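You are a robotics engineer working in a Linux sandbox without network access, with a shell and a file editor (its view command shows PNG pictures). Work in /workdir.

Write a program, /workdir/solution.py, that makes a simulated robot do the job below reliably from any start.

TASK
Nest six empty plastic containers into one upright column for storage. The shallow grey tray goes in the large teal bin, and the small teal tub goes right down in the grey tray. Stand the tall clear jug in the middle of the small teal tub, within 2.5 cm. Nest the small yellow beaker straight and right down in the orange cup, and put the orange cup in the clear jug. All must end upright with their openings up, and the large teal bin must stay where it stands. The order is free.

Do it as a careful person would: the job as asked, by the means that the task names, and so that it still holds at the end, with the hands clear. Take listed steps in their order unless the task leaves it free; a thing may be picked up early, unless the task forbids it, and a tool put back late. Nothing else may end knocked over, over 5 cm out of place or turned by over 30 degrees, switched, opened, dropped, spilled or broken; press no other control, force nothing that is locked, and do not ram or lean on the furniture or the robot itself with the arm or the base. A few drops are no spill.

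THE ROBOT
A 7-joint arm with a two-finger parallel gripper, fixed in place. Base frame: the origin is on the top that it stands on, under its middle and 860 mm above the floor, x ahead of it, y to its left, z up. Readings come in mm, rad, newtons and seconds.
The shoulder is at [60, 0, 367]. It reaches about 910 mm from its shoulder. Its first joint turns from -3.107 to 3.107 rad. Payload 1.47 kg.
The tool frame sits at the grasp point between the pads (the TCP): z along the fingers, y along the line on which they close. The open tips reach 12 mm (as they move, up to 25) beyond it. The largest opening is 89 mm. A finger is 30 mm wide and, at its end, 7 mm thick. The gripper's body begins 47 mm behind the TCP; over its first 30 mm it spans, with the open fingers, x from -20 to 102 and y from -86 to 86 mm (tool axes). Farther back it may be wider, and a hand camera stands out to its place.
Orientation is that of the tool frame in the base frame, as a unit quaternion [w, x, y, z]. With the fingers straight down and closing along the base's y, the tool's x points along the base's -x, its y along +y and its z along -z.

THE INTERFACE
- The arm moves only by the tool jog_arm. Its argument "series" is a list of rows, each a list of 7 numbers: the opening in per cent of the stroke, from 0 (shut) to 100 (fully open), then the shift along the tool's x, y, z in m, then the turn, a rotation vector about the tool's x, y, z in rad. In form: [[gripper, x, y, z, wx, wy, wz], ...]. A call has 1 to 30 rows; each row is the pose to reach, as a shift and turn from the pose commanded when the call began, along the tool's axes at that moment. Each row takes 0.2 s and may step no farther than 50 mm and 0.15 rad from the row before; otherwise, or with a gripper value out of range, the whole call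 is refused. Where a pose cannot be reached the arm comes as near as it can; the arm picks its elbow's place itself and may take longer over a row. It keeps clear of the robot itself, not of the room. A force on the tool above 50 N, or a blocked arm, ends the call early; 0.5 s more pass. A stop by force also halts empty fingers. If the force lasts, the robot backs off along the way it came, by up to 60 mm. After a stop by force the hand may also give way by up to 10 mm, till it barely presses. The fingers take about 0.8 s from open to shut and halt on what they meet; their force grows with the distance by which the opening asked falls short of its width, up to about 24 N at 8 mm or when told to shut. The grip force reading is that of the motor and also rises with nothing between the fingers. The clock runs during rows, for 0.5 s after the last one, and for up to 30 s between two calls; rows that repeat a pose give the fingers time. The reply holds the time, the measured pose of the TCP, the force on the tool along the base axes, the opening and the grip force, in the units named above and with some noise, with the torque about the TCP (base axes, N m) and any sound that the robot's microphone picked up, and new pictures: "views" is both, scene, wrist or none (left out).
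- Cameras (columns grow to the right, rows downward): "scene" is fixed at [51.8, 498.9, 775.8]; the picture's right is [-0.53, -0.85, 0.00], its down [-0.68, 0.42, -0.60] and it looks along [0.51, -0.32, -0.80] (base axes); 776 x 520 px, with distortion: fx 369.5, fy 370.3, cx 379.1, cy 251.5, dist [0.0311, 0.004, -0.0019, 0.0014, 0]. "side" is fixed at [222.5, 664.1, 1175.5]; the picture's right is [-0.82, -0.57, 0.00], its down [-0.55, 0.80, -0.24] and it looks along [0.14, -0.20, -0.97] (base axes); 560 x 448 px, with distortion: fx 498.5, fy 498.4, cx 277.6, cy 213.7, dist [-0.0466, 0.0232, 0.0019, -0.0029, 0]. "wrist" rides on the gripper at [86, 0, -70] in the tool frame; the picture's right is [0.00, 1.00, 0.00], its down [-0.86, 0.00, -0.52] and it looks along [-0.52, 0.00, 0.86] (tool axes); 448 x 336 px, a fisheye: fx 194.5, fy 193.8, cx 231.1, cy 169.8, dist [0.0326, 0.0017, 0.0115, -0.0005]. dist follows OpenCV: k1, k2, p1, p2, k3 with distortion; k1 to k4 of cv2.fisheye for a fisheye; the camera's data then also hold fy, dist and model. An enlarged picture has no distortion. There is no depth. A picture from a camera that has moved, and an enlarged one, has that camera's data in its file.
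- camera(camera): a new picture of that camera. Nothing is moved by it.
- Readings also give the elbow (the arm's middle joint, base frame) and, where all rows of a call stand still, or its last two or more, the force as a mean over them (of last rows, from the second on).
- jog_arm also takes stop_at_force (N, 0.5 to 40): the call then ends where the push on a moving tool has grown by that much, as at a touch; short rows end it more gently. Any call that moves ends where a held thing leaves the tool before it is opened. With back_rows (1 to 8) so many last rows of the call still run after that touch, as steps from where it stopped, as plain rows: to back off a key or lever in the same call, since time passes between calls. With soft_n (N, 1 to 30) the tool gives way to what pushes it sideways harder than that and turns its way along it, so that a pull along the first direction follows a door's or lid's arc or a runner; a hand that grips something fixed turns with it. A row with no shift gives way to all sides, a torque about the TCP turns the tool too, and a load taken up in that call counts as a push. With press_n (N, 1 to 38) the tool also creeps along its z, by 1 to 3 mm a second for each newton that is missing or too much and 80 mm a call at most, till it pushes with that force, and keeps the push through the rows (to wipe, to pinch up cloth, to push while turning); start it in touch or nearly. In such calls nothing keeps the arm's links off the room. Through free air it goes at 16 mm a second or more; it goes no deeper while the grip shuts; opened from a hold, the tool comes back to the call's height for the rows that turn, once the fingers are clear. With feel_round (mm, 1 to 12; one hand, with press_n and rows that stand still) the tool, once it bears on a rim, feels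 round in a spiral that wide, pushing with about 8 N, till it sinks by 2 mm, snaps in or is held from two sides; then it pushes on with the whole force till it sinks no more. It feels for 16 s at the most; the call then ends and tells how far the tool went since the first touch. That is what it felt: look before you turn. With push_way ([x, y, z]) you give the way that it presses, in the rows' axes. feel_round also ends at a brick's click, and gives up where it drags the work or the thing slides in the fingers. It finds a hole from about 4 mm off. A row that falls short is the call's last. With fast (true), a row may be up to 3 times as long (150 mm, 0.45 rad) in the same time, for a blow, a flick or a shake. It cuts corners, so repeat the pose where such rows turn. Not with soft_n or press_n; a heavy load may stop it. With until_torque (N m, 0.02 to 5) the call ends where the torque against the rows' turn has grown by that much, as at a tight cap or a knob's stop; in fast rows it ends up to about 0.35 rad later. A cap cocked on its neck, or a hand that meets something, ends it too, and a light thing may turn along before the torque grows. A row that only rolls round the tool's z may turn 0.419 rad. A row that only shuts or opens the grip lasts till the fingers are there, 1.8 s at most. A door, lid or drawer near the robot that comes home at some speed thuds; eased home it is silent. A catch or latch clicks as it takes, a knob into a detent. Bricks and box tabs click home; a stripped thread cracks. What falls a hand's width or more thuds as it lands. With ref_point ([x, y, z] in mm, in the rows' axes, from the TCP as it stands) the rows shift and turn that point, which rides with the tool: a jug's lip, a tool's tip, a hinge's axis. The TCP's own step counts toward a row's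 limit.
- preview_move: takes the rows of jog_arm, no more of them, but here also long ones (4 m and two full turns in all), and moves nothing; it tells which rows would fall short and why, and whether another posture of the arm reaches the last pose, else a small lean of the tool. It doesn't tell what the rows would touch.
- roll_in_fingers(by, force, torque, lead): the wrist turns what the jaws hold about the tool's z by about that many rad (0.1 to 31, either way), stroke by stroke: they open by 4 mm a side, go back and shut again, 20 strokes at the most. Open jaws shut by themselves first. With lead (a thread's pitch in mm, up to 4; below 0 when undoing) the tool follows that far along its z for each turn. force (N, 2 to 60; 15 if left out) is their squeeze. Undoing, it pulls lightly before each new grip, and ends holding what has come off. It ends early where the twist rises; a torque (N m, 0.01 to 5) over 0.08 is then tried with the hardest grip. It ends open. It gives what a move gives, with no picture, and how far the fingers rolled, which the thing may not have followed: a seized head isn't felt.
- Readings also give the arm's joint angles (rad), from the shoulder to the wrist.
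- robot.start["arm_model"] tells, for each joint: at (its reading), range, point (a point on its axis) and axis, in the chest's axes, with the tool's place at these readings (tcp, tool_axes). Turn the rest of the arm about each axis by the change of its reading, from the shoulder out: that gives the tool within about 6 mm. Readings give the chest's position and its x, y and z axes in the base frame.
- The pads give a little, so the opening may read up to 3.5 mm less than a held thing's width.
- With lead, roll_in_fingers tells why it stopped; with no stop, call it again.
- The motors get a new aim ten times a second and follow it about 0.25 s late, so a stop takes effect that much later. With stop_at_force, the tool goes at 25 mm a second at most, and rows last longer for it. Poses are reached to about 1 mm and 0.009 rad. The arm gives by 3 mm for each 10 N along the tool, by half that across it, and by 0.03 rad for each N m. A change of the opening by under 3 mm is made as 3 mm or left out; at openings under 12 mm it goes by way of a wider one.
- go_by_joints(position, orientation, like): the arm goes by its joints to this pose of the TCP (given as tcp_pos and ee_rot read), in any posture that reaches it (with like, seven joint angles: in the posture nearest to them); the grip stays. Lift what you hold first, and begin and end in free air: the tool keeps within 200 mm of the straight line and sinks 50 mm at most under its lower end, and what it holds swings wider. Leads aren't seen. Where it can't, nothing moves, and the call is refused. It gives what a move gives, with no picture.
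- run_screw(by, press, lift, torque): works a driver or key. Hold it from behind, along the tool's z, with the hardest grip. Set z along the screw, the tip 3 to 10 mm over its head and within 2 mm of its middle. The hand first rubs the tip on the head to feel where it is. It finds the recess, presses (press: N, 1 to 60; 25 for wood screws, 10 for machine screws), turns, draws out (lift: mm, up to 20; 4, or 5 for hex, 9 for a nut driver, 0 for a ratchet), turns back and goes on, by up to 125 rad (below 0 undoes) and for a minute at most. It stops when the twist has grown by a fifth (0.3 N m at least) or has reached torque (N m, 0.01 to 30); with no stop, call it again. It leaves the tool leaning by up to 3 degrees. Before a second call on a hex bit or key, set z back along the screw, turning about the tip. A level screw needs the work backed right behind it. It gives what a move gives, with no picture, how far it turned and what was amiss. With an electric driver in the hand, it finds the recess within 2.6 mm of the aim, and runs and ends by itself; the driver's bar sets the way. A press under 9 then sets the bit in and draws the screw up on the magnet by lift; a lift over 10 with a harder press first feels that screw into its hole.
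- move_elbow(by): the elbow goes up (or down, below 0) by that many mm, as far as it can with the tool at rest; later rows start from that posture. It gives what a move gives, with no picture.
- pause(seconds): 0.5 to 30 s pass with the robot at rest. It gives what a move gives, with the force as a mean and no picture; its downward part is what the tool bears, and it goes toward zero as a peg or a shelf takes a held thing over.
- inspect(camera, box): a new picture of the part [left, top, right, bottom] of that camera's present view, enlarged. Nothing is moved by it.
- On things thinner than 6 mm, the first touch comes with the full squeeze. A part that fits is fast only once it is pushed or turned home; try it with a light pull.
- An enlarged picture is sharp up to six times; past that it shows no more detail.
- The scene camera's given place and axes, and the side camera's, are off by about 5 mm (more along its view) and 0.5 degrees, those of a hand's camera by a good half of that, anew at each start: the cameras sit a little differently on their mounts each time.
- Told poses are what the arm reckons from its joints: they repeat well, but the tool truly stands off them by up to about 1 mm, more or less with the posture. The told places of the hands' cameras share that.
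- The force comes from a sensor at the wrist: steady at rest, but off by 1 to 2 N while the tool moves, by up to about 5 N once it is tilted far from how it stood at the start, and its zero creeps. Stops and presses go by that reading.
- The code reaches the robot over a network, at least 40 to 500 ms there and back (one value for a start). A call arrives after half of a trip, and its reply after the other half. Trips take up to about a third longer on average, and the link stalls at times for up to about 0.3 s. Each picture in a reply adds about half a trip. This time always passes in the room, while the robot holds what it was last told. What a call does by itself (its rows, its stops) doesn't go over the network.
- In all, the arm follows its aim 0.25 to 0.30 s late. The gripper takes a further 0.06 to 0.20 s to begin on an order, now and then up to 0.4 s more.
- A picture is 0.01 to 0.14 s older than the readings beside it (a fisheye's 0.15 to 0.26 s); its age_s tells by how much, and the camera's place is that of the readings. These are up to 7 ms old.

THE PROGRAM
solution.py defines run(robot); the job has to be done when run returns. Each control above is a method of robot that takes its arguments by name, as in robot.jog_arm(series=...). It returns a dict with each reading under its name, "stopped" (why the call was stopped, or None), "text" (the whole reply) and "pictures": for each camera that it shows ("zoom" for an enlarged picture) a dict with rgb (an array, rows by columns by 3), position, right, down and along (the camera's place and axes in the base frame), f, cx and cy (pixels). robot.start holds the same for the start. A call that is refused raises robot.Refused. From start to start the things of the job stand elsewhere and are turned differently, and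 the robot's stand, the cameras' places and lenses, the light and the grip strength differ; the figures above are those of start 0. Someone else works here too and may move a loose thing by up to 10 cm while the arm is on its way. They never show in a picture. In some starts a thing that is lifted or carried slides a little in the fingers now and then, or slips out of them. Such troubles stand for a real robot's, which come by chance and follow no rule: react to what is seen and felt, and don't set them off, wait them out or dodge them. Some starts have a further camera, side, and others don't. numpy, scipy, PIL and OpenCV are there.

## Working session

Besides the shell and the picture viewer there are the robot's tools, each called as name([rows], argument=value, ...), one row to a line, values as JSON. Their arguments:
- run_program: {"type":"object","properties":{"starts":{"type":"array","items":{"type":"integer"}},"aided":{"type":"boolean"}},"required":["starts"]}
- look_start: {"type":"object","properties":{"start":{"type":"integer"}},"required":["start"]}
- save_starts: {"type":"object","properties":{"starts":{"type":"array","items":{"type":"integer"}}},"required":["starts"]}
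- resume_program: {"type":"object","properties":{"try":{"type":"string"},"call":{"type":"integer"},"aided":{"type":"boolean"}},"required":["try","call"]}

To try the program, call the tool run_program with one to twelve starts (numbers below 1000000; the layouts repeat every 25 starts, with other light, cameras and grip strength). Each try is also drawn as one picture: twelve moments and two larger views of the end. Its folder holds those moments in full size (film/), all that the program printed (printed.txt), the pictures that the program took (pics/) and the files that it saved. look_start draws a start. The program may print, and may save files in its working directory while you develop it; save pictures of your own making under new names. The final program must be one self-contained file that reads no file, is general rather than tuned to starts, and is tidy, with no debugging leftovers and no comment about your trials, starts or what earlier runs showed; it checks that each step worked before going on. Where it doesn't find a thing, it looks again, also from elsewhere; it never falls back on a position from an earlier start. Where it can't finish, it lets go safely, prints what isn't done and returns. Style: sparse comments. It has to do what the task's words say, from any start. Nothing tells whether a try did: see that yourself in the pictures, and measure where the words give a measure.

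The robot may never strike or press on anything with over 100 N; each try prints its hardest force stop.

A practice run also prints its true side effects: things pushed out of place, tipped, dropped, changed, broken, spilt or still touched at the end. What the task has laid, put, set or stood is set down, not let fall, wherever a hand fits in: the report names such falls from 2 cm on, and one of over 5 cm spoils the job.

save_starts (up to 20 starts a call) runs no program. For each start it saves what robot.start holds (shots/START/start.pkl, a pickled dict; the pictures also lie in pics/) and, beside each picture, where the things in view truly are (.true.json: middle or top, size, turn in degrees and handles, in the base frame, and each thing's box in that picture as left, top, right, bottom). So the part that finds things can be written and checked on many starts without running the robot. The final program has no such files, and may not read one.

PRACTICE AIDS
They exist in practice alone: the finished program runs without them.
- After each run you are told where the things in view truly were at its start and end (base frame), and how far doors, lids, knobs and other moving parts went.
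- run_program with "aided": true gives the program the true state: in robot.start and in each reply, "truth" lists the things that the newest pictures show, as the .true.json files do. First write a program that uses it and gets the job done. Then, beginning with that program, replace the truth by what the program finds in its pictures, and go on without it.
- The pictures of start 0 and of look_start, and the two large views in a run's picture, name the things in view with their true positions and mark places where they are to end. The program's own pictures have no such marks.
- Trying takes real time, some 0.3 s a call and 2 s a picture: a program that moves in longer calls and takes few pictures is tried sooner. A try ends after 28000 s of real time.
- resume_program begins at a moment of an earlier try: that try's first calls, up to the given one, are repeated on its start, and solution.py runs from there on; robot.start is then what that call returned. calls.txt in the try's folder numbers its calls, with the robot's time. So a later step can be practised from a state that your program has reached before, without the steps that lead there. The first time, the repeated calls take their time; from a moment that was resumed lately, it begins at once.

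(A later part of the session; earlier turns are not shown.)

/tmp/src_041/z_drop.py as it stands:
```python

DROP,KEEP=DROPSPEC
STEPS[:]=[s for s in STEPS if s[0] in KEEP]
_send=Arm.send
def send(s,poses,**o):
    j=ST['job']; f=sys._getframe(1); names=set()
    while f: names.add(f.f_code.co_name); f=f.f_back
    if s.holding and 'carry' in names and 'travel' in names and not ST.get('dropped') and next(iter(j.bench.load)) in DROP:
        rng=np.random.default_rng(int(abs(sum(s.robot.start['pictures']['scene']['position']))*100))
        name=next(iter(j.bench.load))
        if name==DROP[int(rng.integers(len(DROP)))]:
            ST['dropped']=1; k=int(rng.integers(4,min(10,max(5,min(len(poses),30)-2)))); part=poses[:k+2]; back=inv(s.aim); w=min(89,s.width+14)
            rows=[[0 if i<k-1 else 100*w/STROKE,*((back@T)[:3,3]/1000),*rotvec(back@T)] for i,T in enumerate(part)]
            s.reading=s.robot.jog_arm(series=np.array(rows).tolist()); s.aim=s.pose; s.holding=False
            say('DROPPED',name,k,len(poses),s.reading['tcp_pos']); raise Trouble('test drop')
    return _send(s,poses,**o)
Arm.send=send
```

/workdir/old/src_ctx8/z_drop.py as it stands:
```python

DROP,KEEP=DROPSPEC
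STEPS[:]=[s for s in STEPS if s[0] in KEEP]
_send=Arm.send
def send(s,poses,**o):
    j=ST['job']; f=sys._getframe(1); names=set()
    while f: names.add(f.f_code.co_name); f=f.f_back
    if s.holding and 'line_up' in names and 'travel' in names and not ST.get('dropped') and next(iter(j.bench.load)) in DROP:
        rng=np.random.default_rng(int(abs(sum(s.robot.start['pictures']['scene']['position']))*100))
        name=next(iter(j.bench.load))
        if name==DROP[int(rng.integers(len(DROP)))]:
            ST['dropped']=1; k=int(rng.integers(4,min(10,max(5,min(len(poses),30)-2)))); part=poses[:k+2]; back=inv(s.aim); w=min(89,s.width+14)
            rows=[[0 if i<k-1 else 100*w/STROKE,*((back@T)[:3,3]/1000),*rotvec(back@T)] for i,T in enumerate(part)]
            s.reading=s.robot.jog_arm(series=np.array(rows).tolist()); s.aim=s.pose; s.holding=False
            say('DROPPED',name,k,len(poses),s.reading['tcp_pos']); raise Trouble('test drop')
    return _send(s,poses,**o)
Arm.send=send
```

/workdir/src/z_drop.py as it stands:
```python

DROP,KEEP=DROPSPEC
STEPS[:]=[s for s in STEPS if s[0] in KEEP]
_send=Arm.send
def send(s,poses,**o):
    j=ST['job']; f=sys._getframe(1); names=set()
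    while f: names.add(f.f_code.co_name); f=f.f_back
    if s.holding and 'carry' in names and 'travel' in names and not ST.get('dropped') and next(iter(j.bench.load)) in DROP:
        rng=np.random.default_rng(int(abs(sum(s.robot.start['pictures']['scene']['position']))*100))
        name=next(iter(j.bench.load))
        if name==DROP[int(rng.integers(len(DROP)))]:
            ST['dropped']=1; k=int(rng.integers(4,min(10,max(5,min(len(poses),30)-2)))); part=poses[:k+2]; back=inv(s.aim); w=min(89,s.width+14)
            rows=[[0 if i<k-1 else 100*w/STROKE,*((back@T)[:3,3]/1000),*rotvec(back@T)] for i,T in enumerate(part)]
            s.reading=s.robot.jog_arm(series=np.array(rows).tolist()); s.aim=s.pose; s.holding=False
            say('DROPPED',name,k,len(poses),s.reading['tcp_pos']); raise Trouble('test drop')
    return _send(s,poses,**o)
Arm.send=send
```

View /workdir/v/a.png

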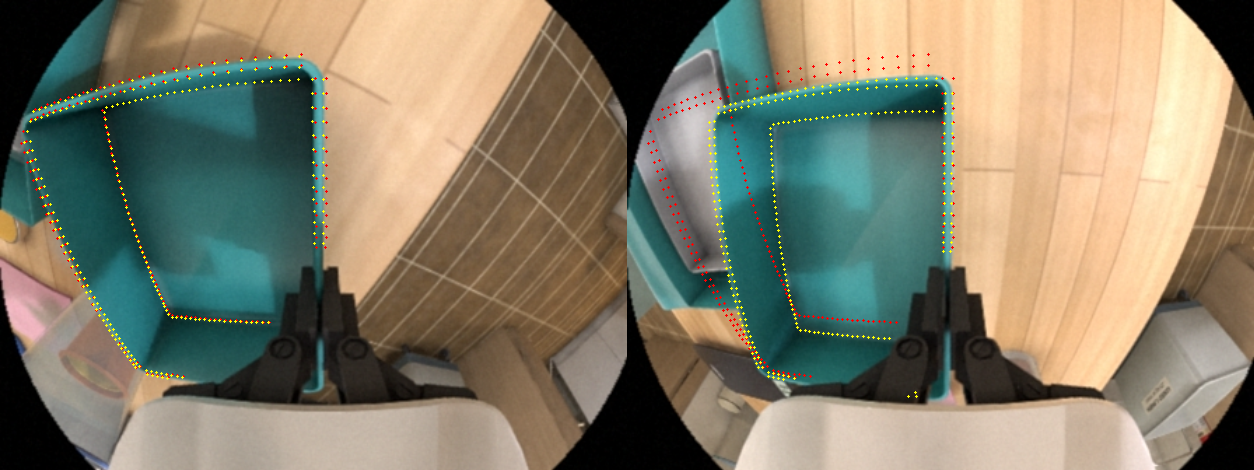

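run_program(starts=[1060,1036,1037,1038,1039,1040,1041,1042,1043,1044,1045,1046], aided=false)

```text
start 1060: the program ran to its end; ended at 336 s after 170 calls; force stops 0; side effects: none; picture: runs/043_start1060/film.png
truly, at the start (base frame, mm): lotion tray middle [898.0, -63.0, 20.0], turned 122.0 degrees; room caddy middle [811.0, 191.0, 30.0], turned -172.0 degrees; capsule tub middle [571.0, -55.0, 30.0], turned -57.0 degrees; litre jug middle [358.0, 43.0, 75.0], turned -127.0 degrees; small beaker middle [219.0, -74.0, 35.0], turned 92.0 degrees; measuring cup middle [395.0, -126.0, 40.0], turned 179.0 degrees
truly, at the end (base frame, mm): lotion tray middle [800.0, 187.0, 24.0], turned -172.0 degrees; room caddy middle [811.0, 191.0, 30.0], turned -172.0 degrees; capsule tub middle [801.0, 185.0, 38.0], turned 8.0 degrees; litre jug middle [799.0, 183.0, 87.0], turned -165.0 degrees; small beaker middle [800.0, 179.0, 55.0], turned 84.0 degrees; measuring cup middle [800.0, 179.0, 56.0], turned 168.0 degrees
truly, parts that move: table scale tare button slides from 0 (shut) to 2 (open) mm: -0 at the start, -0 to -0 on the way, -0 at the end
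Trying again: the tray sits badly in the fingers.

start 1036: the program ran to its end; ended at 262 s after 144 calls; force stops 0; side effects: none; picture: runs/043_start1036/film.png
truly, at the start (base frame, mm): lotion tray middle [542.0, -618.0, 20.0], turned 1.0 degrees; room caddy middle [636.0, -354.0, 30.0], turned 135.0 degrees; capsule tub middle [373.0, -441.0, 30.0], turned -54.0 degrees; litre jug middle [402.0, -252.0, 75.0], turned -57.0 degrees; small beaker middle [202.0, -134.0, 35.0], turned 43.0 degrees; measuring cup middle [173.0, -320.0, 40.0], turned 3.0 degrees
truly, at the end (base frame, mm): lotion tray middle [638.0, -355.0, 24.0], turned -45.0 degrees; room caddy middle [636.0, -354.0, 30.0], turned 135.0 degrees; capsule tub middle [639.0, -355.0, 38.0], turned -45.0 degrees; litre jug middle [639.0, -357.0, 87.0], turned -55.0 degrees; small beaker middle [642.0, -347.0, 55.0], turned 50.0 degrees; measuring cup middle [642.0, -347.0, 56.0], turned 43.0 degrees
truly, parts that move: table scale tare button slides from 0 (shut) to 2 (open) mm: -0 at the start, -0 to -0 on the way, -0 at the end

start 1037: the program ran to its end; ended at 263 s after 144 calls; force stops 0; side effects: none; picture: runs/043_start1037/film.png
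truly, at the start (base frame, mm): lotion tray middle [916.0, -76.0, 20.0], turned -171.0 degrees; room caddy middle [700.0, 200.0, 30.0], turned 180.0 degrees; capsule tub middle [600.0, -75.0, 30.0], turned 142.0 degrees; litre jug middle [465.0, 97.0, 75.0], turned 2.0 degrees; small beaker middle [273.0, 78.0, 35.0], turned 61.0 degrees; measuring cup middle [401.0, -122.0, 40.0], turned 169.0 degrees; open wax tin middle [480.0, 230.0, 7.0], turned 180.0 degrees; face cloth middle [288.0, 227.0, 3.0], its own corners [[381.0, 337.0, 3.0], [184.0, 322.0, 3.0], [198.0, 124.0, 3.0], [395.0, 139.0, 3.0]], 100% lying open
truly, at the end (base frame, mm): lotion tray middle [709.0, 198.0, 24.0], turned 180.0 degrees; room caddy middle [700.0, 200.0, 30.0], turned 180.0 degrees; capsule tub middle [702.0, 199.0, 38.0], turned 180.0 degrees; litre jug middle [705.0, 195.0, 87.0], turned 14.0 degrees; small beaker middle [702.0, 207.0, 55.0], turned 66.0 degrees; measuring cup middle [702.0, 206.0, 56.0], turned -150.0 degrees
truly, parts that move: table scale tare button slides from 0 (shut) to 2 (open) mm: -0 at the start, -0 to -0 on the way, -0 at the end

start 1038: the program ran to its end; ended at 358 s after 173 calls; force stops 0; side effects: none; picture: runs/043_start1038/film.png
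truly, at the start (base frame, mm): lotion tray middle [914.0, -57.0, 20.0], turned -132.0 degrees; room caddy middle [700.0, 200.0, 30.0], turned 180.0 degrees; capsule tub middle [587.0, -4.0, 30.0], turned 92.0 degrees; litre jug middle [429.0, 45.0, 75.0], turned 87.0 degrees; small beaker middle [287.0, 14.0, 35.0], turned 73.0 degrees; measuring cup middle [383.0, -111.0, 40.0], turned 173.0 degrees
truly, at the end (base frame, mm): lotion tray middle [704.0, 200.0, 24.0], turned 180.0 degrees; room caddy middle [700.0, 200.0, 30.0], turned 180.0 degrees; capsule tub middle [706.0, 200.0, 38.0], turned 179.0 degrees; litre jug middle [706.0, 202.0, 87.0], turned 101.0 degrees; small beaker middle [710.0, 194.0, 55.0], turned 121.0 degrees; measuring cup middle [710.0, 194.0, 56.0], turned -143.0 degrees
truly, parts that move: table scale tare button slides from 0 (shut) to 2 (open) mm: -0 at the start, -0 to -0 on the way, -0 at the end
Trying again: the tub is not below the fingers.

start 1039: the program ran to its end; ended at 184 s after 95 calls; force stops 0; side effects: small beaker tipped; picture: runs/043_start1039/film.png
truly, at the start (base frame, mm): lotion tray middle [905.0, -61.0, 20.0], turned -48.0 degrees; room caddy middle [700.0, 200.0, 30.0], turned 180.0 degrees; capsule tub middle [572.0, -86.0, 30.0], turned -87.0 degrees; litre jug middle [420.0, 60.0, 75.0], turned 180.0 degrees; small beaker middle [271.0, 39.0, 35.0], turned -172.0 degrees; measuring cup middle [412.0, -122.0, 40.0], turned -177.0 degrees
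truly, at the end (base frame, mm): lotion tray middle [905.0, -61.0, 20.0], turned -48.0 degrees; room caddy middle [700.0, 200.0, 30.0], turned 180.0 degrees; capsule tub middle [572.0, -86.0, 30.0], turned -87.0 degrees; litre jug middle [420.0, 60.0, 75.0], turned 180.0 degrees; small beaker middle [131.0, 69.0, 27.0], turned 48.0 degrees; measuring cup middle [412.0, -122.0, 40.0], turned -177.0 degrees
truly, parts that move: table scale tare button slides from 0 (shut) to 2 (open) mm: -0 at the start, -0 to -0 on the way, -0 at the end; snap press lever turns from 0 (shut) to 20 (open) degrees: -0 at the start, -0 to -0 on the way, -0 at the end
Trying again: the load slipped out of the fingers.
Stopped: not found: beaker.
Not done: the beaker is not seated in the cup.
Not done: the cup is not seated in the jug.
Not done: the tray is not seated in the bin.
Not done: the tub is not seated in the tray.
Not done: the jug is not seated in the tub.

start 1040: the program ran to its end; ended at 354 s after 202 calls; force stops 0; side effects: none; picture: runs/043_start1040/film.png
truly, at the start (base frame, mm): lotion tray middle [679.0, 557.0, 20.0], turned -134.0 degrees; room caddy middle [389.0, 672.0, 30.0], turned -135.0 degrees; capsule tub middle [523.0, 407.0, 30.0], turned -135.0 degrees; litre jug middle [290.0, 375.0, 75.0], turned -135.0 degrees; small beaker middle [230.0, 276.0, 35.0], turned -124.0 degrees; measuring cup middle [403.0, 310.0, 40.0], turned -102.0 degrees
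truly, at the end (base frame, mm): lotion tray middle [354.0, 655.0, 24.0], turned -135.0 degrees; room caddy middle [389.0, 672.0, 30.0], turned -135.0 degrees; capsule tub middle [352.0, 655.0, 38.0], turned -135.0 degrees; litre jug middle [350.0, 655.0, 87.0], turned -91.0 degrees; small beaker middle [358.0, 661.0, 55.0], turned -51.0 degrees; measuring cup middle [358.0, 661.0, 56.0], turned -36.0 degrees
truly, parts that move: table scale tare button slides from 0 (shut) to 2 (open) mm: -0 at the start, -0 to -0 on the way, -0 at the end
Trying again: the beaker is not below the fingers.
Trying again: the load slipped out of the fingers.

start 1041: the program ran to its end; ended at 325 s after 176 calls; force stops 0; side effects: none; picture: runs/043_start1041/film.png
truly, at the start (base frame, mm): lotion tray middle [559.0, -648.0, 20.0], turned -133.0 degrees; room caddy middle [641.0, -388.0, 30.0], turned -37.0 degrees; capsule tub middle [371.0, -484.0, 30.0], turned -37.0 degrees; litre jug middle [339.0, -255.0, 75.0], turned 135.0 degrees; small beaker middle [93.0, -198.0, 35.0], turned -129.0 degrees; measuring cup middle [236.0, -387.0, 40.0], turned 171.0 degrees
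truly, at the end (base frame, mm): lotion tray middle [629.0, -372.0, 24.0], turned -37.0 degrees; room caddy middle [641.0, -388.0, 30.0], turned -37.0 degrees; capsule tub middle [630.0, -372.0, 38.0], turned -37.0 degrees; litre jug middle [629.0, -371.0, 87.0], turned 141.0 degrees; small beaker middle [622.0, -380.0, 55.0], turned -87.0 degrees; measuring cup middle [622.0, -380.0, 56.0], turned -159.0 degrees
truly, parts that move: table scale tare button slides from 0 (shut) to 2 (open) mm: -0 at the start, -0 to -0 on the way, -0 at the end
Trying again: the beaker is not below the fingers.

start 1042: the program ran to its end; ended at 267 s after 144 calls; force stops 0; side effects: none; picture: runs/043_start1042/film.png
truly, at the start (base frame, mm): lotion tray middle [641.0, 624.0, 20.0], turned 55.0 degrees; room caddy middle [389.0, 672.0, 30.0], turned -135.0 degrees; capsule tub middle [478.0, 460.0, 30.0], turned -44.0 degrees; litre jug middle [290.0, 375.0, 75.0], turned -135.0 degrees; small beaker middle [248.0, 169.0, 35.0], turned 151.0 degrees; measuring cup middle [367.0, 264.0, 40.0], turned -52.0 degrees
truly, at the end (base frame, mm): lotion tray middle [373.0, 638.0, 24.0], turned 44.0 degrees; room caddy middle [389.0, 672.0, 30.0], turned -135.0 degrees; capsule tub middle [372.0, 640.0, 38.0], turned -136.0 degrees; litre jug middle [372.0, 639.0, 87.0], turned -151.0 degrees; small beaker middle [381.0, 633.0, 55.0], turned -157.0 degrees; measuring cup middle [381.0, 633.0, 56.0], turned -38.0 degrees
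truly, parts that move: table scale tare button slides from 0 (shut) to 2 (open) mm: -0 at the start, -0 to -0 on the way, -0 at the end

start 1043: the program ran to its end; ended at 277 s after 146 calls; force stops 0; side effects: none; picture: runs/043_start1043/film.png
truly, at the start (base frame, mm): lotion tray middle [901.0, -50.0, 20.0], turned -149.0 degrees; room caddy middle [700.0, 200.0, 30.0], turned 180.0 degrees; capsule tub middle [629.0, -65.0, 30.0], turned -2.0 degrees; litre jug middle [420.0, 60.0, 75.0], turned 180.0 degrees; small beaker middle [276.0, -19.0, 35.0], turned -7.0 degrees; measuring cup middle [402.0, -53.0, 40.0], turned -60.0 degrees; table scale tare button middle [385.0, 434.0, 19.0], slid to -0.0 (shut 0.0, open 2.0); open wax tin middle [480.0, 230.0, 7.0], turned 180.0 degrees; face cloth middle [288.0, 227.0, 3.0], its own corners [[381.0, 337.0, 3.0], [184.0, 322.0, 3.0], [198.0, 124.0, 3.0], [395.0, 139.0, 3.0]], 100% lying open
truly, at the end (base frame, mm): lotion tray middle [703.0, 200.0, 24.0], turned -180.0 degrees; room caddy middle [700.0, 200.0, 30.0], turned 180.0 degrees; capsule tub middle [704.0, 201.0, 38.0], turned 0.0 degrees; litre jug middle [702.0, 203.0, 87.0], turned -168.0 degrees; small beaker middle [709.0, 192.0, 55.0], turned 3.0 degrees; measuring cup middle [709.0, 193.0, 56.0], turned -21.0 degrees
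truly, parts that move: table scale tare button slides from 0 (shut) to 2 (open) mm: -0 at the start, -0 to -0 on the way, -0 at the end

start 1044: the program ran to its end; ended at 275 s after 142 calls; force stops 0; side effects: none; picture: runs/043_start1044/film.png
truly, at the start (base frame, mm): lotion tray middle [864.0, -58.0, 20.0], turned 112.0 degrees; room caddy middle [700.0, 200.0, 30.0], turned 180.0 degrees; capsule tub middle [637.0, -48.0, 30.0], turned 104.0 degrees; litre jug middle [388.0, 41.0, 75.0], turned -14.0 degrees; small beaker middle [269.0, -34.0, 35.0], turned 171.0 degrees; measuring cup middle [482.0, -90.0, 40.0], turned 138.0 degrees
truly, at the end (base frame, mm): lotion tray middle [702.0, 200.0, 24.0], turned 180.0 degrees; room caddy middle [700.0, 200.0, 30.0], turned 180.0 degrees; capsule tub middle [703.0, 200.0, 38.0], turned 180.0 degrees; litre jug middle [702.0, 202.0, 87.0], turned -2.0 degrees; small beaker middle [703.0, 194.0, 55.0], turned -169.0 degrees; measuring cup middle [702.0, 194.0, 56.0], turned 156.0 degrees
truly, parts that move: table scale tare button slides from 0 (shut) to 2 (open) mm: -0 at the start, -0 to -0 on the way, -0 at the end

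start 1045: the program ran to its end; ended at 264 s after 144 calls; force stops 0; side effects: none; picture: runs/043_start1045/film.png
truly, at the start (base frame, mm): lotion tray middle [896.0, -64.0, 20.0], turned 121.0 degrees; room caddy middle [750.0, 200.0, 30.0], turned 180.0 degrees; capsule tub middle [642.0, -24.0, 30.0], turned -154.0 degrees; litre jug middle [470.0, 60.0, 75.0], turned 180.0 degrees; small beaker middle [251.0, 1.0, 35.0], turned -73.0 degrees; measuring cup middle [449.0, -51.0, 40.0], turned -75.0 degrees
truly, at the end (base frame, mm): lotion tray middle [741.0, 200.0, 24.0], turned -180.0 degrees; room caddy middle [750.0, 200.0, 30.0], turned 180.0 degrees; capsule tub middle [742.0, 200.0, 38.0], turned 180.0 degrees; litre jug middle [743.0, 204.0, 87.0], turned -151.0 degrees; small beaker middle [747.0, 193.0, 55.0], turned -68.0 degrees; measuring cup middle [747.0, 193.0, 56.0], turned -32.0 degrees
truly, parts that move: table scale tare button slides from 0 (shut) to 2 (open) mm: -0 at the start, -0 to -0 on the way, -0 at the end

start 1046: the program ran to its end; ended at 318 s after 145 calls; force stops 0; side effects: none; picture: runs/043_start1046/film.png
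truly, at the start (base frame, mm): lotion tray middle [624.0, 543.0, 20.0], turned -46.0 degrees; room caddy middle [404.0, 691.0, 30.0], turned -141.0 degrees; capsule tub middle [442.0, 425.0, 30.0], turned 56.0 degrees; litre jug middle [287.0, 318.0, 75.0], turned 159.0 degrees; small beaker middle [243.0, 163.0, 35.0], turned 165.0 degrees; measuring cup middle [395.0, 233.0, 40.0], turned 159.0 degrees
truly, at the end (base frame, mm): lotion tray middle [393.0, 683.0, 24.0], turned 39.0 degrees; room caddy middle [404.0, 691.0, 30.0], turned -141.0 degrees; capsule tub middle [394.0, 683.0, 38.0], turned -141.0 degrees; litre jug middle [396.0, 681.0, 87.0], turned 150.0 degrees; small beaker middle [400.0, 677.0, 55.0], turned 137.0 degrees; measuring cup middle [400.0, 678.0, 56.0], turned 169.0 degrees
truly, parts that move: table scale tare button slides from 0 (shut) to 2 (open) mm: -0 at the start, -0 to -0 on the way, -0 at the end
```

View /workdir/runs/043_start1039/film.png

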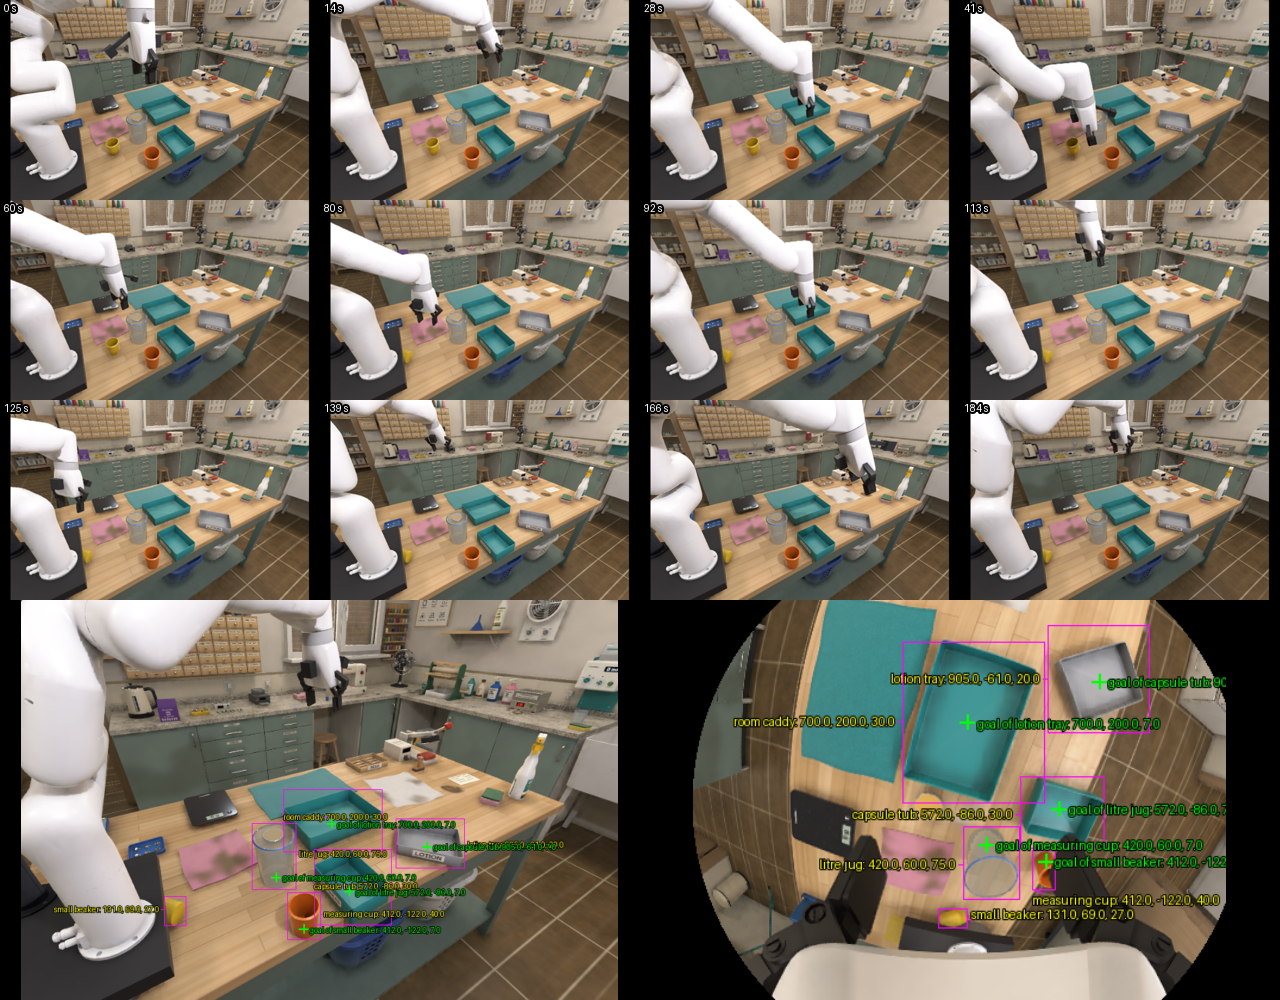

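```bash
cd /workdir && cat runs/043_start1039/calls.txt | tr '\n' ';' ; echo; ls runs/043_start1039/pics/*.png | xargs -n1 basename | tr '\n' ' '; cat src/b_plan.py
```

```text
1 8.5 s jog_arm;2 10.5 s go_by_joints;3 10.8 s camera;4 13.7 s jog_arm;5 14.0 s camera;6 14.5 s camera;7 15.0 s camera;8 20.4 s jog_arm;9 20.7 s inspect;10 24.4 s jog_arm;11 24.6 s inspect;12 28.2 s jog_arm;13 28.5 s inspect;14 31.7 s jog_arm;15 32.0 s inspect;16 34.9 s jog_arm;17 35.2 s inspect;18 38.0 s jog_arm;19 38.3 s inspect;20 41.0 s jog_arm;21 41.3 s inspect;22 45.5 s jog_arm;23 45.8 s inspect;24 52.4 s jog_arm;25 52.8 s inspect;26 56.9 s jog_arm;27 57.3 s inspect;28 60.0 s jog_arm;29 60.4 s inspect;30 62.9 s jog_arm;31 63.2 s inspect;32 67.0 s jog_arm;33 67.3 s camera;34 69.4 s jog_arm;35 71.3 s jog_arm;36 73.1 s jog_arm;37 75.2 s jog_arm;38 75.5 s camera;39 78.0 s jog_arm;40 80.1 s jog_arm;41 84.0 s jog_arm;42 85.3 s go_by_joints;43 88.2 s jog_arm;44 88.5 s inspect;45 92.2 s jog_arm;46 92.6 s inspect;47 96.0 s jog_arm;48 96.3 s inspect;49 100.9 s jog_arm;50 101.3 s inspect;51 104.0 s jog_arm;52 104.4 s inspect;53 107.2 s jog_arm;54 107.5 s inspect;55 112.2 s jog_arm;56 113.3 s go_by_joints;57 113.6 s camera;58 116.4 s jog_arm;59 116.7 s camera;60 117.2 s camera;61 117.7 s camera;62 122.5 s jog_arm;63 122.8 s inspect;64 125.5 s jog_arm;65 125.9 s inspect;66 129.0 s jog_arm;67 129.3 s inspect;68 134.0 s jog_arm;69 135.4 s go_by_joints;70 135.7 s camera;71 138.6 s jog_arm;72 138.9 s camera;73 139.4 s camera;74 139.9 s camera;75 144.6 s jog_arm;76 144.9 s inspect;77 148.1 s jog_arm;78 148.4 s inspect;79 152.8 s jog_arm;80 153.1 s inspect;81 160.1 s jog_arm;82 162.0 s go_by_joints;83 162.3 s camera;84 165.1 s jog_arm;85 165.4 s camera;86 166.0 s camera;87 166.4 s camera;88 171.6 s jog_arm;89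 171.9 s inspect;90 174.7 s jog_arm;91 175.0 s inspect;92 178.2 s jog_arm;93 178.5 s inspect;94 183.7 s jog_arm;95 184.0 s inspect;
000_scene.png 000_side.png 000_wrist.png 004_wrist.png 007_wrist.png 008_scene.png 009_side.png 012_zoom.png 014_zoom.png 017_zoom.png 019_zoom.png 022_zoom.png 024_zoom.png 027_zoom.png 029_zoom.png 032_zoom.png 034_zoom.png 037_zoom.png 039_zoom.png 042_wrist.png 048_wrist.png 056_zoom.png 059_zoom.png 061_zoom.png 064_zoom.png 066_zoom.png 069_zoom.png 073_wrist.png 075_wrist.png 076_scene.png 077_side.png 079_zoom.png 082_zoom.png 084_zoom.png 088_wrist.png 090_wrist.png 091_scene.png 092_side.png 094_zoom.png 097_zoom.png 099_zoom.png 103_wrist.png 105_wrist.png 106_scene.png 107_side.png 109_zoom.png 111_zoom.png 114_zoom.png 116_zoom.png 
# ---------------------------------------------------------------- planning

# The opening to approach with, the widths of a good grip, the opening to let go with, and the tips' depth.
Jaws = namedtuple("Jaws", "wide least most loose depth")
JAWS = {
    "beaker": Jaws(78, 54, 62, 65, 10),
    "cup": Jaws(27, 5, 17, 18, 13),
    "jug": Jaws(32, 1.5, 9, 16, 32),
    "tub": Jaws(26, 1.5, 5.5, 12, 20),
    "tray": Jaws(28, 1.5, 5.5, 12, 27),
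}
TILTS = np.array([0, 4, -4, 8, -8, 14, -14, 21, -21, 28, -28, 35, -35]) * DEG
TURNS = np.arange(0, 360, 15) * DEG


class Grip:
    """A way to take a container: the tool's pose as it shuts, that in the container's frame, and whence it comes."""

    def __init__(self, tool, hold, jaws, cost, side=UP):
        self.tool, self.hold, self.jaws, self.cost, self.side = tool, hold, jaws, cost, side
        self.seat = None

    def off(self, gap=22.0):
        """The pose on the way in at which the tips are this far from the container."""
        return shift(*self.side * (self.jaws.depth + gap)) @ self.tool

    def clearance(self, poses):
        return hand_clearance(self.tool, self.jaws.wide, poses, self.side)


def fingers(depth, tilt, width, flip=0):
    """The tool with its tips this far below a rim, tilted about the line on which they close."""
    return shift(z=-depth) @ turn(y=tilt) @ turn(z=flip * np.pi) @ FINGERS_DOWN @ shift(z=-tip(width))


def strain(tool):
    """How near a pose is to the arm's limits; infinite beyond them."""
    (d, room), rolled = posture(tool), roll(tool)
    reached = WRIST_RANGE[0] <= d <= WRIST_RANGE[1] and room >= ELBOW_ROOM
    if not reached or abs(rolled) > MAX_ROLL or slant(tool @ FINGERS_DOWN) > MAX_SLANT:
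        return np.inf
    excess = [rolled / (127 * DEG), max(0, d - 605, 165 - d) / 13, max(0, d - 632) / 3, max(0, 135 - room) / 20]
    return np.square(excess).sum()


def crowding(gap, wanted):
    return np.inf if gap < 0.3 else 12 * (max(0, wanted - gap) / wanted) ** 2


def lying_grips(name, T, tilts=range(35, 150, 10), awkward=True):
    """Grips on a round container on its side, at these angles to its axis.

    They come from above and go across it near its rim. Awkward ones may also come along the fingers, and go across
    it near its foot or from end to end.
    """
    shape = SHAPES[name]
    levels = [(shape.height - 24, 4, 0), (16, 7, 5)][:1 + awkward]
    ways = [(shift(z=z) @ turn(y=-tilt * DEG), 2 * shape.corner - less, 13, (0, 8, -8), cost)
            for tilt, (z, less, cost) in product(tilts, levels)]
    if awkward:
        ways.append((shift(z=shape.height / 2) @ turn(y=-np.pi / 2) @ turn(z=np.pi / 2), shape.height, -6,
                     range(-45, 46, 15), 8))
    down = np.arctan2(-T[2, 1], -T[2, 0])
    for (frame, width, depth, spins, cost), flip in product(ways, (0, 1)):
        hold = frame @ fingers(depth, 0, width, flip)
        jaws = Jaws(min(STROKE, width + 18), width - 9, width + 6, min(STROKE, width + 12), 45)
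        for spin in spins:
            tool = T @ turn(z=down + spin * DEG) @ hold
            cramped = np.clip(WRIST_RANGE[0] - posture(shift(z=110) @ tool)[0], 0, 25)
            effort = cost + cramped + abs(spin) / 8 + (slant(tool @ FINGERS_DOWN) / (35 * DEG)) ** 2
            yield Grip(tool, hold, jaws, effort)
            if awkward:
                yield Grip(tool, hold, jaws, effort + 2, -tool[:3, 2])


def standing_grips(name, T):
    """Grips across the beaker's rim, and on a wall of the others."""
    shape, jaws = SHAPES[name], JAWS[name]
    depth = jaws.depth
    if name == "beaker":
        for tilt in TILTS:
            hold = shift(z=shape.height) @ fingers(depth, tilt, 58)
            for yaw in TURNS:
                yield Grip(T @ turn(z=yaw) @ hold, hold, jaws, (tilt / (8 * DEG)) ** 2)
    elif shape.round:
        radius = 28.5 if name == "cup" else shape.corner - 3
        for tilt, flip in product(TILTS, (0, 1)):
            hold = shift(0, -radius, shape.height) @ turn(x=TAPER) @ fingers(depth, tilt, 5, flip)
            for yaw in TURNS:
                yield Grip(T @ turn(z=yaw) @ hold, hold, jaws, (tilt / ((5 if name == "cup" else 12) * DEG)) ** 2)
    else:
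        # A leaning hand tips the box up on its near edge as it shuts, which adds reach.
        for k, s, flip, tilt, lean in product(range(4), range(-60, 61, 15), (0, 1), np.arange(-42, 43, 7) * DEG,
                                              np.arange(0, 46, 5) * DEG):
            corner = 15 * np.sin(abs(tilt))
            deep = min(depth - corner * (0.3 if name == "tray" else 0.6),
                       shape.height - corner - (4 + (jaws.wide / 2 + 6) * np.sin(lean)) / np.cos(lean))
            if deep < 13 or abs(s) > shape.half[k % 2] - 28:
                continue
            foot = turn(z=k * np.pi / 2) @ shift(s, shape.half[1 - k % 2] - WALL / 2)
            pinch = shift(z=shape.height) @ fingers(deep, tilt, WALL, flip)
            tipped = shift(y=(deep / 2 - shape.height) * np.sin(lean)) @ turn(x=-lean)
            cost = (s / 25) ** 2 + (tilt / (16 * DEG)) ** 2 + (lean / (12 * DEG)) ** 2 + ((depth - deep) / 5) ** 2
            yield Grip(T @ foot @ tipped @ pinch, foot @ pinch, jaws, cost)


def lowest_in_jug(hold):
    """The lowest pose of the held cup in the jug's frame, leaning so that the hand follows it in."""
    points = np.vstack([SHAPES["cup"].surface, apply(hold, hand_points(JAWS["cup"].loose))])
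    points = points[points[:, 2] < 200]
    jug, options = SHAPES["jug"], []
    for lean, side in product((8, 10, 12), range(-4, 8)):
        T = shift(0, side, 80) @ turn(x=-lean * DEG) @ shift(z=-40)
        placed, drop = apply(T, points), 0
        while (gap := jug.distance(placed - [0, 0, drop + 1]).min()) > 1.2:
            drop += max(1, int(gap - 1.2))
        options.append((drop, -abs(side - 3), shift(z=-drop) @ T))
    return max(options, key=lambda option: option[:2])[2]


def free_spots(name, poses):
    """The roomiest places on the stretch of bench between the containers, each with a cost."""
    shape, others, spots = SHAPES[name], around(name, poses), []
    here = shape.middle(poses[name])[:2]
    for (A, B), share in product(combinations_with_replacement(others.values(), 2), np.arange(0.05, 1, 0.1)):
        T = shift(*(here + share * ((A + B)[:2, 3] / 2 - here)))
        if not any(holds(n, name, {n: P, name: T}) for n, P in others.items()):
            spots.append((share + crowding(clearance(apply(T, shape.surface), others) - 12, 48), *T[:2, 3]))
    apart_spots = {(x // 30, y // 30): (cost, x, y) for cost, x, y in sorted(spots, reverse=True)}
    return sorted(apart_spots.values())[:12]


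def bench_seats(name, poses):
    """Upright poses on the bench and, as a last resort, lying ones from which the container can be stood up."""
    others, options = around(name, poses), []
    for (cost, x, y), yaw in product(free_spots(name, poses), TURNS):
        T = SHAPES[name].on_side(x, y, yaw)
        grips = [(grip.cost + strain(grip.tool), grip) for grip in lying_grips(name, T, [55], awkward=False)][::3]
        ease = [effort + crowding(grip.clearance(others) - 6, 20) for effort, grip in grips if effort < np.inf]
        options += [(shift(x, y) @ turn(z=yaw), cost), (T, 30 + cost + min(ease, default=np.inf))]
    return options


def seats(name, into, hold, poses):
    """Poses in which the held container may be let go, each with a cost."""
    floor = poses[into] @ shift(z=FLOOR)
    if name == "tray":
        for u, v, flip in product(range(-42, 43, 7), (0, 6, -6, 12, -12), (0, np.pi)):
            T = floor @ shift(u, v) @ turn(z=flip)
            yield T, (u / 40) ** 2 + (v / 9) ** 2 + max(0, polar(T)[0] - 680) / 20
    elif name == "tub":
        for flip in (0, np.pi):
            yield floor @ turn(z=flip), 0.0
    else:
        inner = shift(z=FLOOR)
        if name == "cup":
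            inner = lowest_in_jug(hold)
        elif name == "beaker":
            lowest = apply(hold, hand_points(58))[:, 2].min()
            inner = shift(z=max(FLOOR, SHAPES["cup"].height - lowest))
        for yaw in TURNS:
            yield poses[into] @ turn(z=yaw) @ inner, 0.0


def best_seat(name, into, hold, loose, poses, near=None):
    """The cheapest seat, as (cost, pose of the container); into is a container's name or a list of seats.

    Given the tool's present pose as near, seats close to it are favoured and may lean a little for reach.
    """
    snug = name in SMALL
    others = {n: T for n, T in around(name, poses).items() if not (snug and n == into)}
    options = seats(name, into, hold, poses) if isinstance(into, str) else into
    ranked = []
    for (T, cost), lean in product(options, (0,) if snug or near is None else (0, 2, 4)):
        azimuth = polar(T)[1]
        T = T @ turn(*T[:3, :3].T @ [np.sin(azimuth), -np.cos(azimuth), 0] * lean * DEG)
        cost += lean ** 2 + strain(T @ hold) + strain(shift(z=70) @ T @ hold)
        if near is not None:
            cost += 0.3 * (roll(T @ hold) - roll(near)) ** 2 + min(2, level_gap(T @ hold, near) / 5)
        ranked.append((cost, T))
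    best = (np.inf, None)
    for cost, T in sorted(ranked, key=lambda entry: entry[0]):
        if cost >= best[0]:
            break
        cost += crowding(hand_clearance(T @ hold, loose, others), 14 if snug else 8)
        if cost < best[0]:
            best = (cost, T)
    return best


def best_grip(name, into, poses, tried):
    """The cheapest grip that also lets the container be seated; those tried before are avoided."""
    others, ranked = around(name, poses), []
    rim = apply(poses[name], SHAPES[name].ring(SHAPES[name].height, 0, 12)[0])
    for grip in (lying_grips if lying(poses[name]) else standing_grips)(name, poses[name]):
        grip.cost += strain(grip.tool)
        if grip.cost < np.inf:
            near = [apart(grip.tool, tool) for tool in tried]
            grip.cost += 15 * sum(d < 25 and angle < 0.4 for d, angle in near)
            ranked.append(grip)
    best, best_cost, seated = None, np.inf, {}
    for grip in sorted(ranked, key=lambda g: g.cost):
        if grip.cost >= best_cost:
            break
        cost = grip.cost + crowding(grip.clearance(others), 14) + crowding(grip.clearance({name: poses[name]}), 5)
        cost += 20 * max(0, hidden(rim, apply(grip.off(), CAMERA), others).mean() - 0.3)
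        if cost >= best_cost:
            continue
        key = grip.hold.round(3).tobytes()
        if key not in seated:
            seated[key] = best_seat(name, into, grip.hold, grip.jaws.loose, poses)
        if cost + seated[key][0] < best_cost:
            best, best_cost = grip, cost + seated[key][0]
            best.seat = seated[key][1]
    if best is None:
        raise NoWay(f"there is no way to grip the {name}")
    return best


def route(start, start_roll, goal, height):
    """Three legs, up, across and down, that swing round the base at no less than this height."""
    def parts(T, rolled):
        r, azimuth = polar(T)
        level = T @ FINGERS_DOWN
        swing = rotvec(turn(z=-heading(level)) @ level)
        return np.array([r, azimuth, T[2, 3], rolled, swing[0], swing[1]])

    def build(r, azimuth, z, rolled, sx, sy):
        out = np.array([np.cos(azimuth), np.sin(azimuth), 0])
        T = turn(z=azimuth + rolled) @ turn(sx, sy) @ FINGERS_DOWN
        T[:3, 3] = SHOULDER * [1, 1, 0] + r * out + [0, 0, z]
        for _ in range(100):
            d, room = posture(T)
            if WRIST_RANGE[0] - 3 <= d <= WRIST_RANGE[1] + 1 and room >= ELBOW_ROOM - 3:
                break
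            T[:3, 3] += out * (-2 if d > WRIST_RANGE[1] else 2)
        return T

    a, b = parts(start, start_roll), parts(goal, roll(goal))
    over_a, over_b = a.copy(), b.copy()
    over_a[2], over_b[2] = max(a[2], height), max(b[2], height)
    legs = []
    for p, q in ((a, over_a), (over_a, over_b), (over_b, b)):
        size = np.abs((q - p) * [1, max(p[0], q[0]), 1, 150, 250, 250]).max()
        if size > 0.01:
            legs.append([build(*(p + (q - p) * t)) for t in np.linspace(0, 1, int(size / 20) + 2)[1:]])
    return legs


def safe_route(start, start_roll, goal, points, poses, least_height=0.0):
    """The lowest route on which these points, which ride with the tool, stay clear."""
    def gap(T):
        placed = apply(T, points)
        return min(clearance(placed, poses), placed[:, 2].min() - 5)

    at_ends = min(gap(start), gap(goal)) - 2
    lowest = max(least_height, min(start[2, 3], goal[2, 3]))
    for margin, height in product((25, 10, 2), np.arange(lowest, max(480, lowest + 1), 15)):
        legs = route(start, start_roll, goal, height)
        if all(gap(T) >= (min(margin, at_ends) if min(level_gap(T, start), level_gap(T, goal)) < 30 else margin)
               for leg in legs for T in leg):
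            return legs
    raise NoWay("there is no clear way")


def way_out(tool, points, poses):
    """The nearest pose, level with this one, from which points that ride with the tool can go straight up."""
    placed = apply(tool, points)

    def cost(move):
        across = clearance(np.vstack([placed + share * move for share in (0.3, 0.6)]), poses)
        up = clearance(np.vstack([placed + move + [0, 0, h] for h in (0, 25, 50, 80)]), poses)
        return np.linalg.norm(move) / 10 + max(0, 12 - up) + 3 * max(0, -across)

    moves = [np.array([d * np.cos(a), d * np.sin(a), 4]) for d, a in product(range(0, 81, 8), TURNS[::2])]
    return shift(*min(moves, key=cost)) @ tool


def level_gap(A, B):
    return np.linalg.norm((A - B)[:2, 3]) + 100 * apart(A, B)[1]


def viewpoint(name, T, poses, rolled):
    """A tool pose from which the hand's camera sees the container's rim from above, past the fingers."""
    shape = SHAPES[name]
    rim = shape.middle(T) + [0, 0, shape.height / 2]
    out = turn(z=polar(T)[1])
    options = []
    for distance in (max(210, 2.6 * shape.span) + extra for extra in (0, 40, 80, 140)):
        spread = np.arctan(shape.span / distance)
        for tilt, aside in product(np.arange(-30, 46, 5) * DEG, np.arange(4, 37, 4) * DEG):
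            tool = out @ turn(y=-tilt) @ turn(z=rolled) @ FINGERS_DOWN
            sight = tool[:3, :3] @ [-np.sin(aside), 0, np.cos(aside)]
            tool[:3, 3] = rim - distance * sight - tool[:3, :3] @ CAMERA
            cost = (np.arccos(-sight[2]) / (15 * DEG)) ** 2 + distance / 60 + (tilt / (30 * DEG)) ** 2
            cost += (max(0, aside + spread - 38 * DEG) + 3 * max(0, spread - aside - 15 * DEG)) / (4 * DEG)
            options.append((cost + strain(tool), tool))
    for cost, tool in sorted(options, key=lambda option: option[0]):
        if cost < np.inf and tool[2, 3] > 195 and hand_clearance(tool, STROKE, poses) > 30:
            return tool
    raise NoWay(f"the {name} cannot be viewed")
```

```bash
cd /workdir && python3 -c "
from PIL import Image
names=['042_wrist','048_wrist','069_zoom','073_wrist','075_wrist','076_scene','077_side','079_zoom','082_zoom','084_zoom','088_wrist','103_wrist']
S=Image.new('RGB',(448*4,336*3))
for i,n in enumerate(names):
    im=Image.open(f'runs/043_start1039/pics/{n}.png').convert('RGB'); im.thumbnail((448,336)); S.paste(im,((i%4)*448,(i//4)*336))
S.save('/tmp/m.png')
"; cat build_drop.sh; cat t_1010b.py | head -40
```

```text
cd /workdir; sh build.sh dev; sed "s/DROPSPEC/$1/" src/z_drop.py >> solution.py
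import numpy as np, time
from solution import *
S=SHAPES['beaker']
P={'bin':shift(811,191)@turn(z=8*DEG),'tray':shift(898,-63)@turn(z=122*DEG),'tub':shift(571,-55)@turn(z=-57*DEG),'jug':shift(358,43),'cup':shift(395,-126)}
for x,y,yaw in [(158,-67,152),(155,-68,180),(150,-60,150),(145,-80,150),(160,-40,120),(165,-20,180),(160,-70,90),(160,-70,-100),(160,-70,0),(150,-90,-30),(140,-110,140),(100,-150,100),(60,-160,0),(175,0,90)]:
    poses=dict(P,beaker=S.on_side(x,y,yaw*DEG)); out=[]; t=time.time()
    for k in range(3):
        try: g=best_grip('beaker',bench_seats('beaker',poses),poses,[])
        except NoWay: out.append('none'); break
        others=around('beaker',poses)
        pts=np.vstack([hand_points(60),apply(inv(g.hold),S.surface)]); w=way_out(g.tool,pts,others); start=shift(z=25)@w
        try: safe_route(start,roll(start),shift(z=25)@g.seat@g.hold,pts,others); r='ok'
        except NoWay: r='NOROUTE'
        hi=shift(400,0,300)@FINGERS_DOWN
        try: safe_route(hi,0,g.off(),hand_points(round(g.jaws.wide)),poses,190)
        except NoWay: r+=' NOIN'
        out.append('slant %.0f/%.0f side %.2f gap %.0f wd %.0f out %s %s -> %s'%(slant(g.tool@FINGERS_DOWN)/DEG,slant(g.hold@FINGERS_DOWN)/DEG,g.side[2],g.clearance(others),posture(g.tool)[0],np.round(w[:2,3]-g.tool[:2,3]),r,np.round(S.middle(g.seat))))
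        if not lying(g.seat): break
        poses['beaker']=g.seat
    print((x,y,yaw),'%.0fs'%(time.time()-t),*out,sep='\n    ')
```

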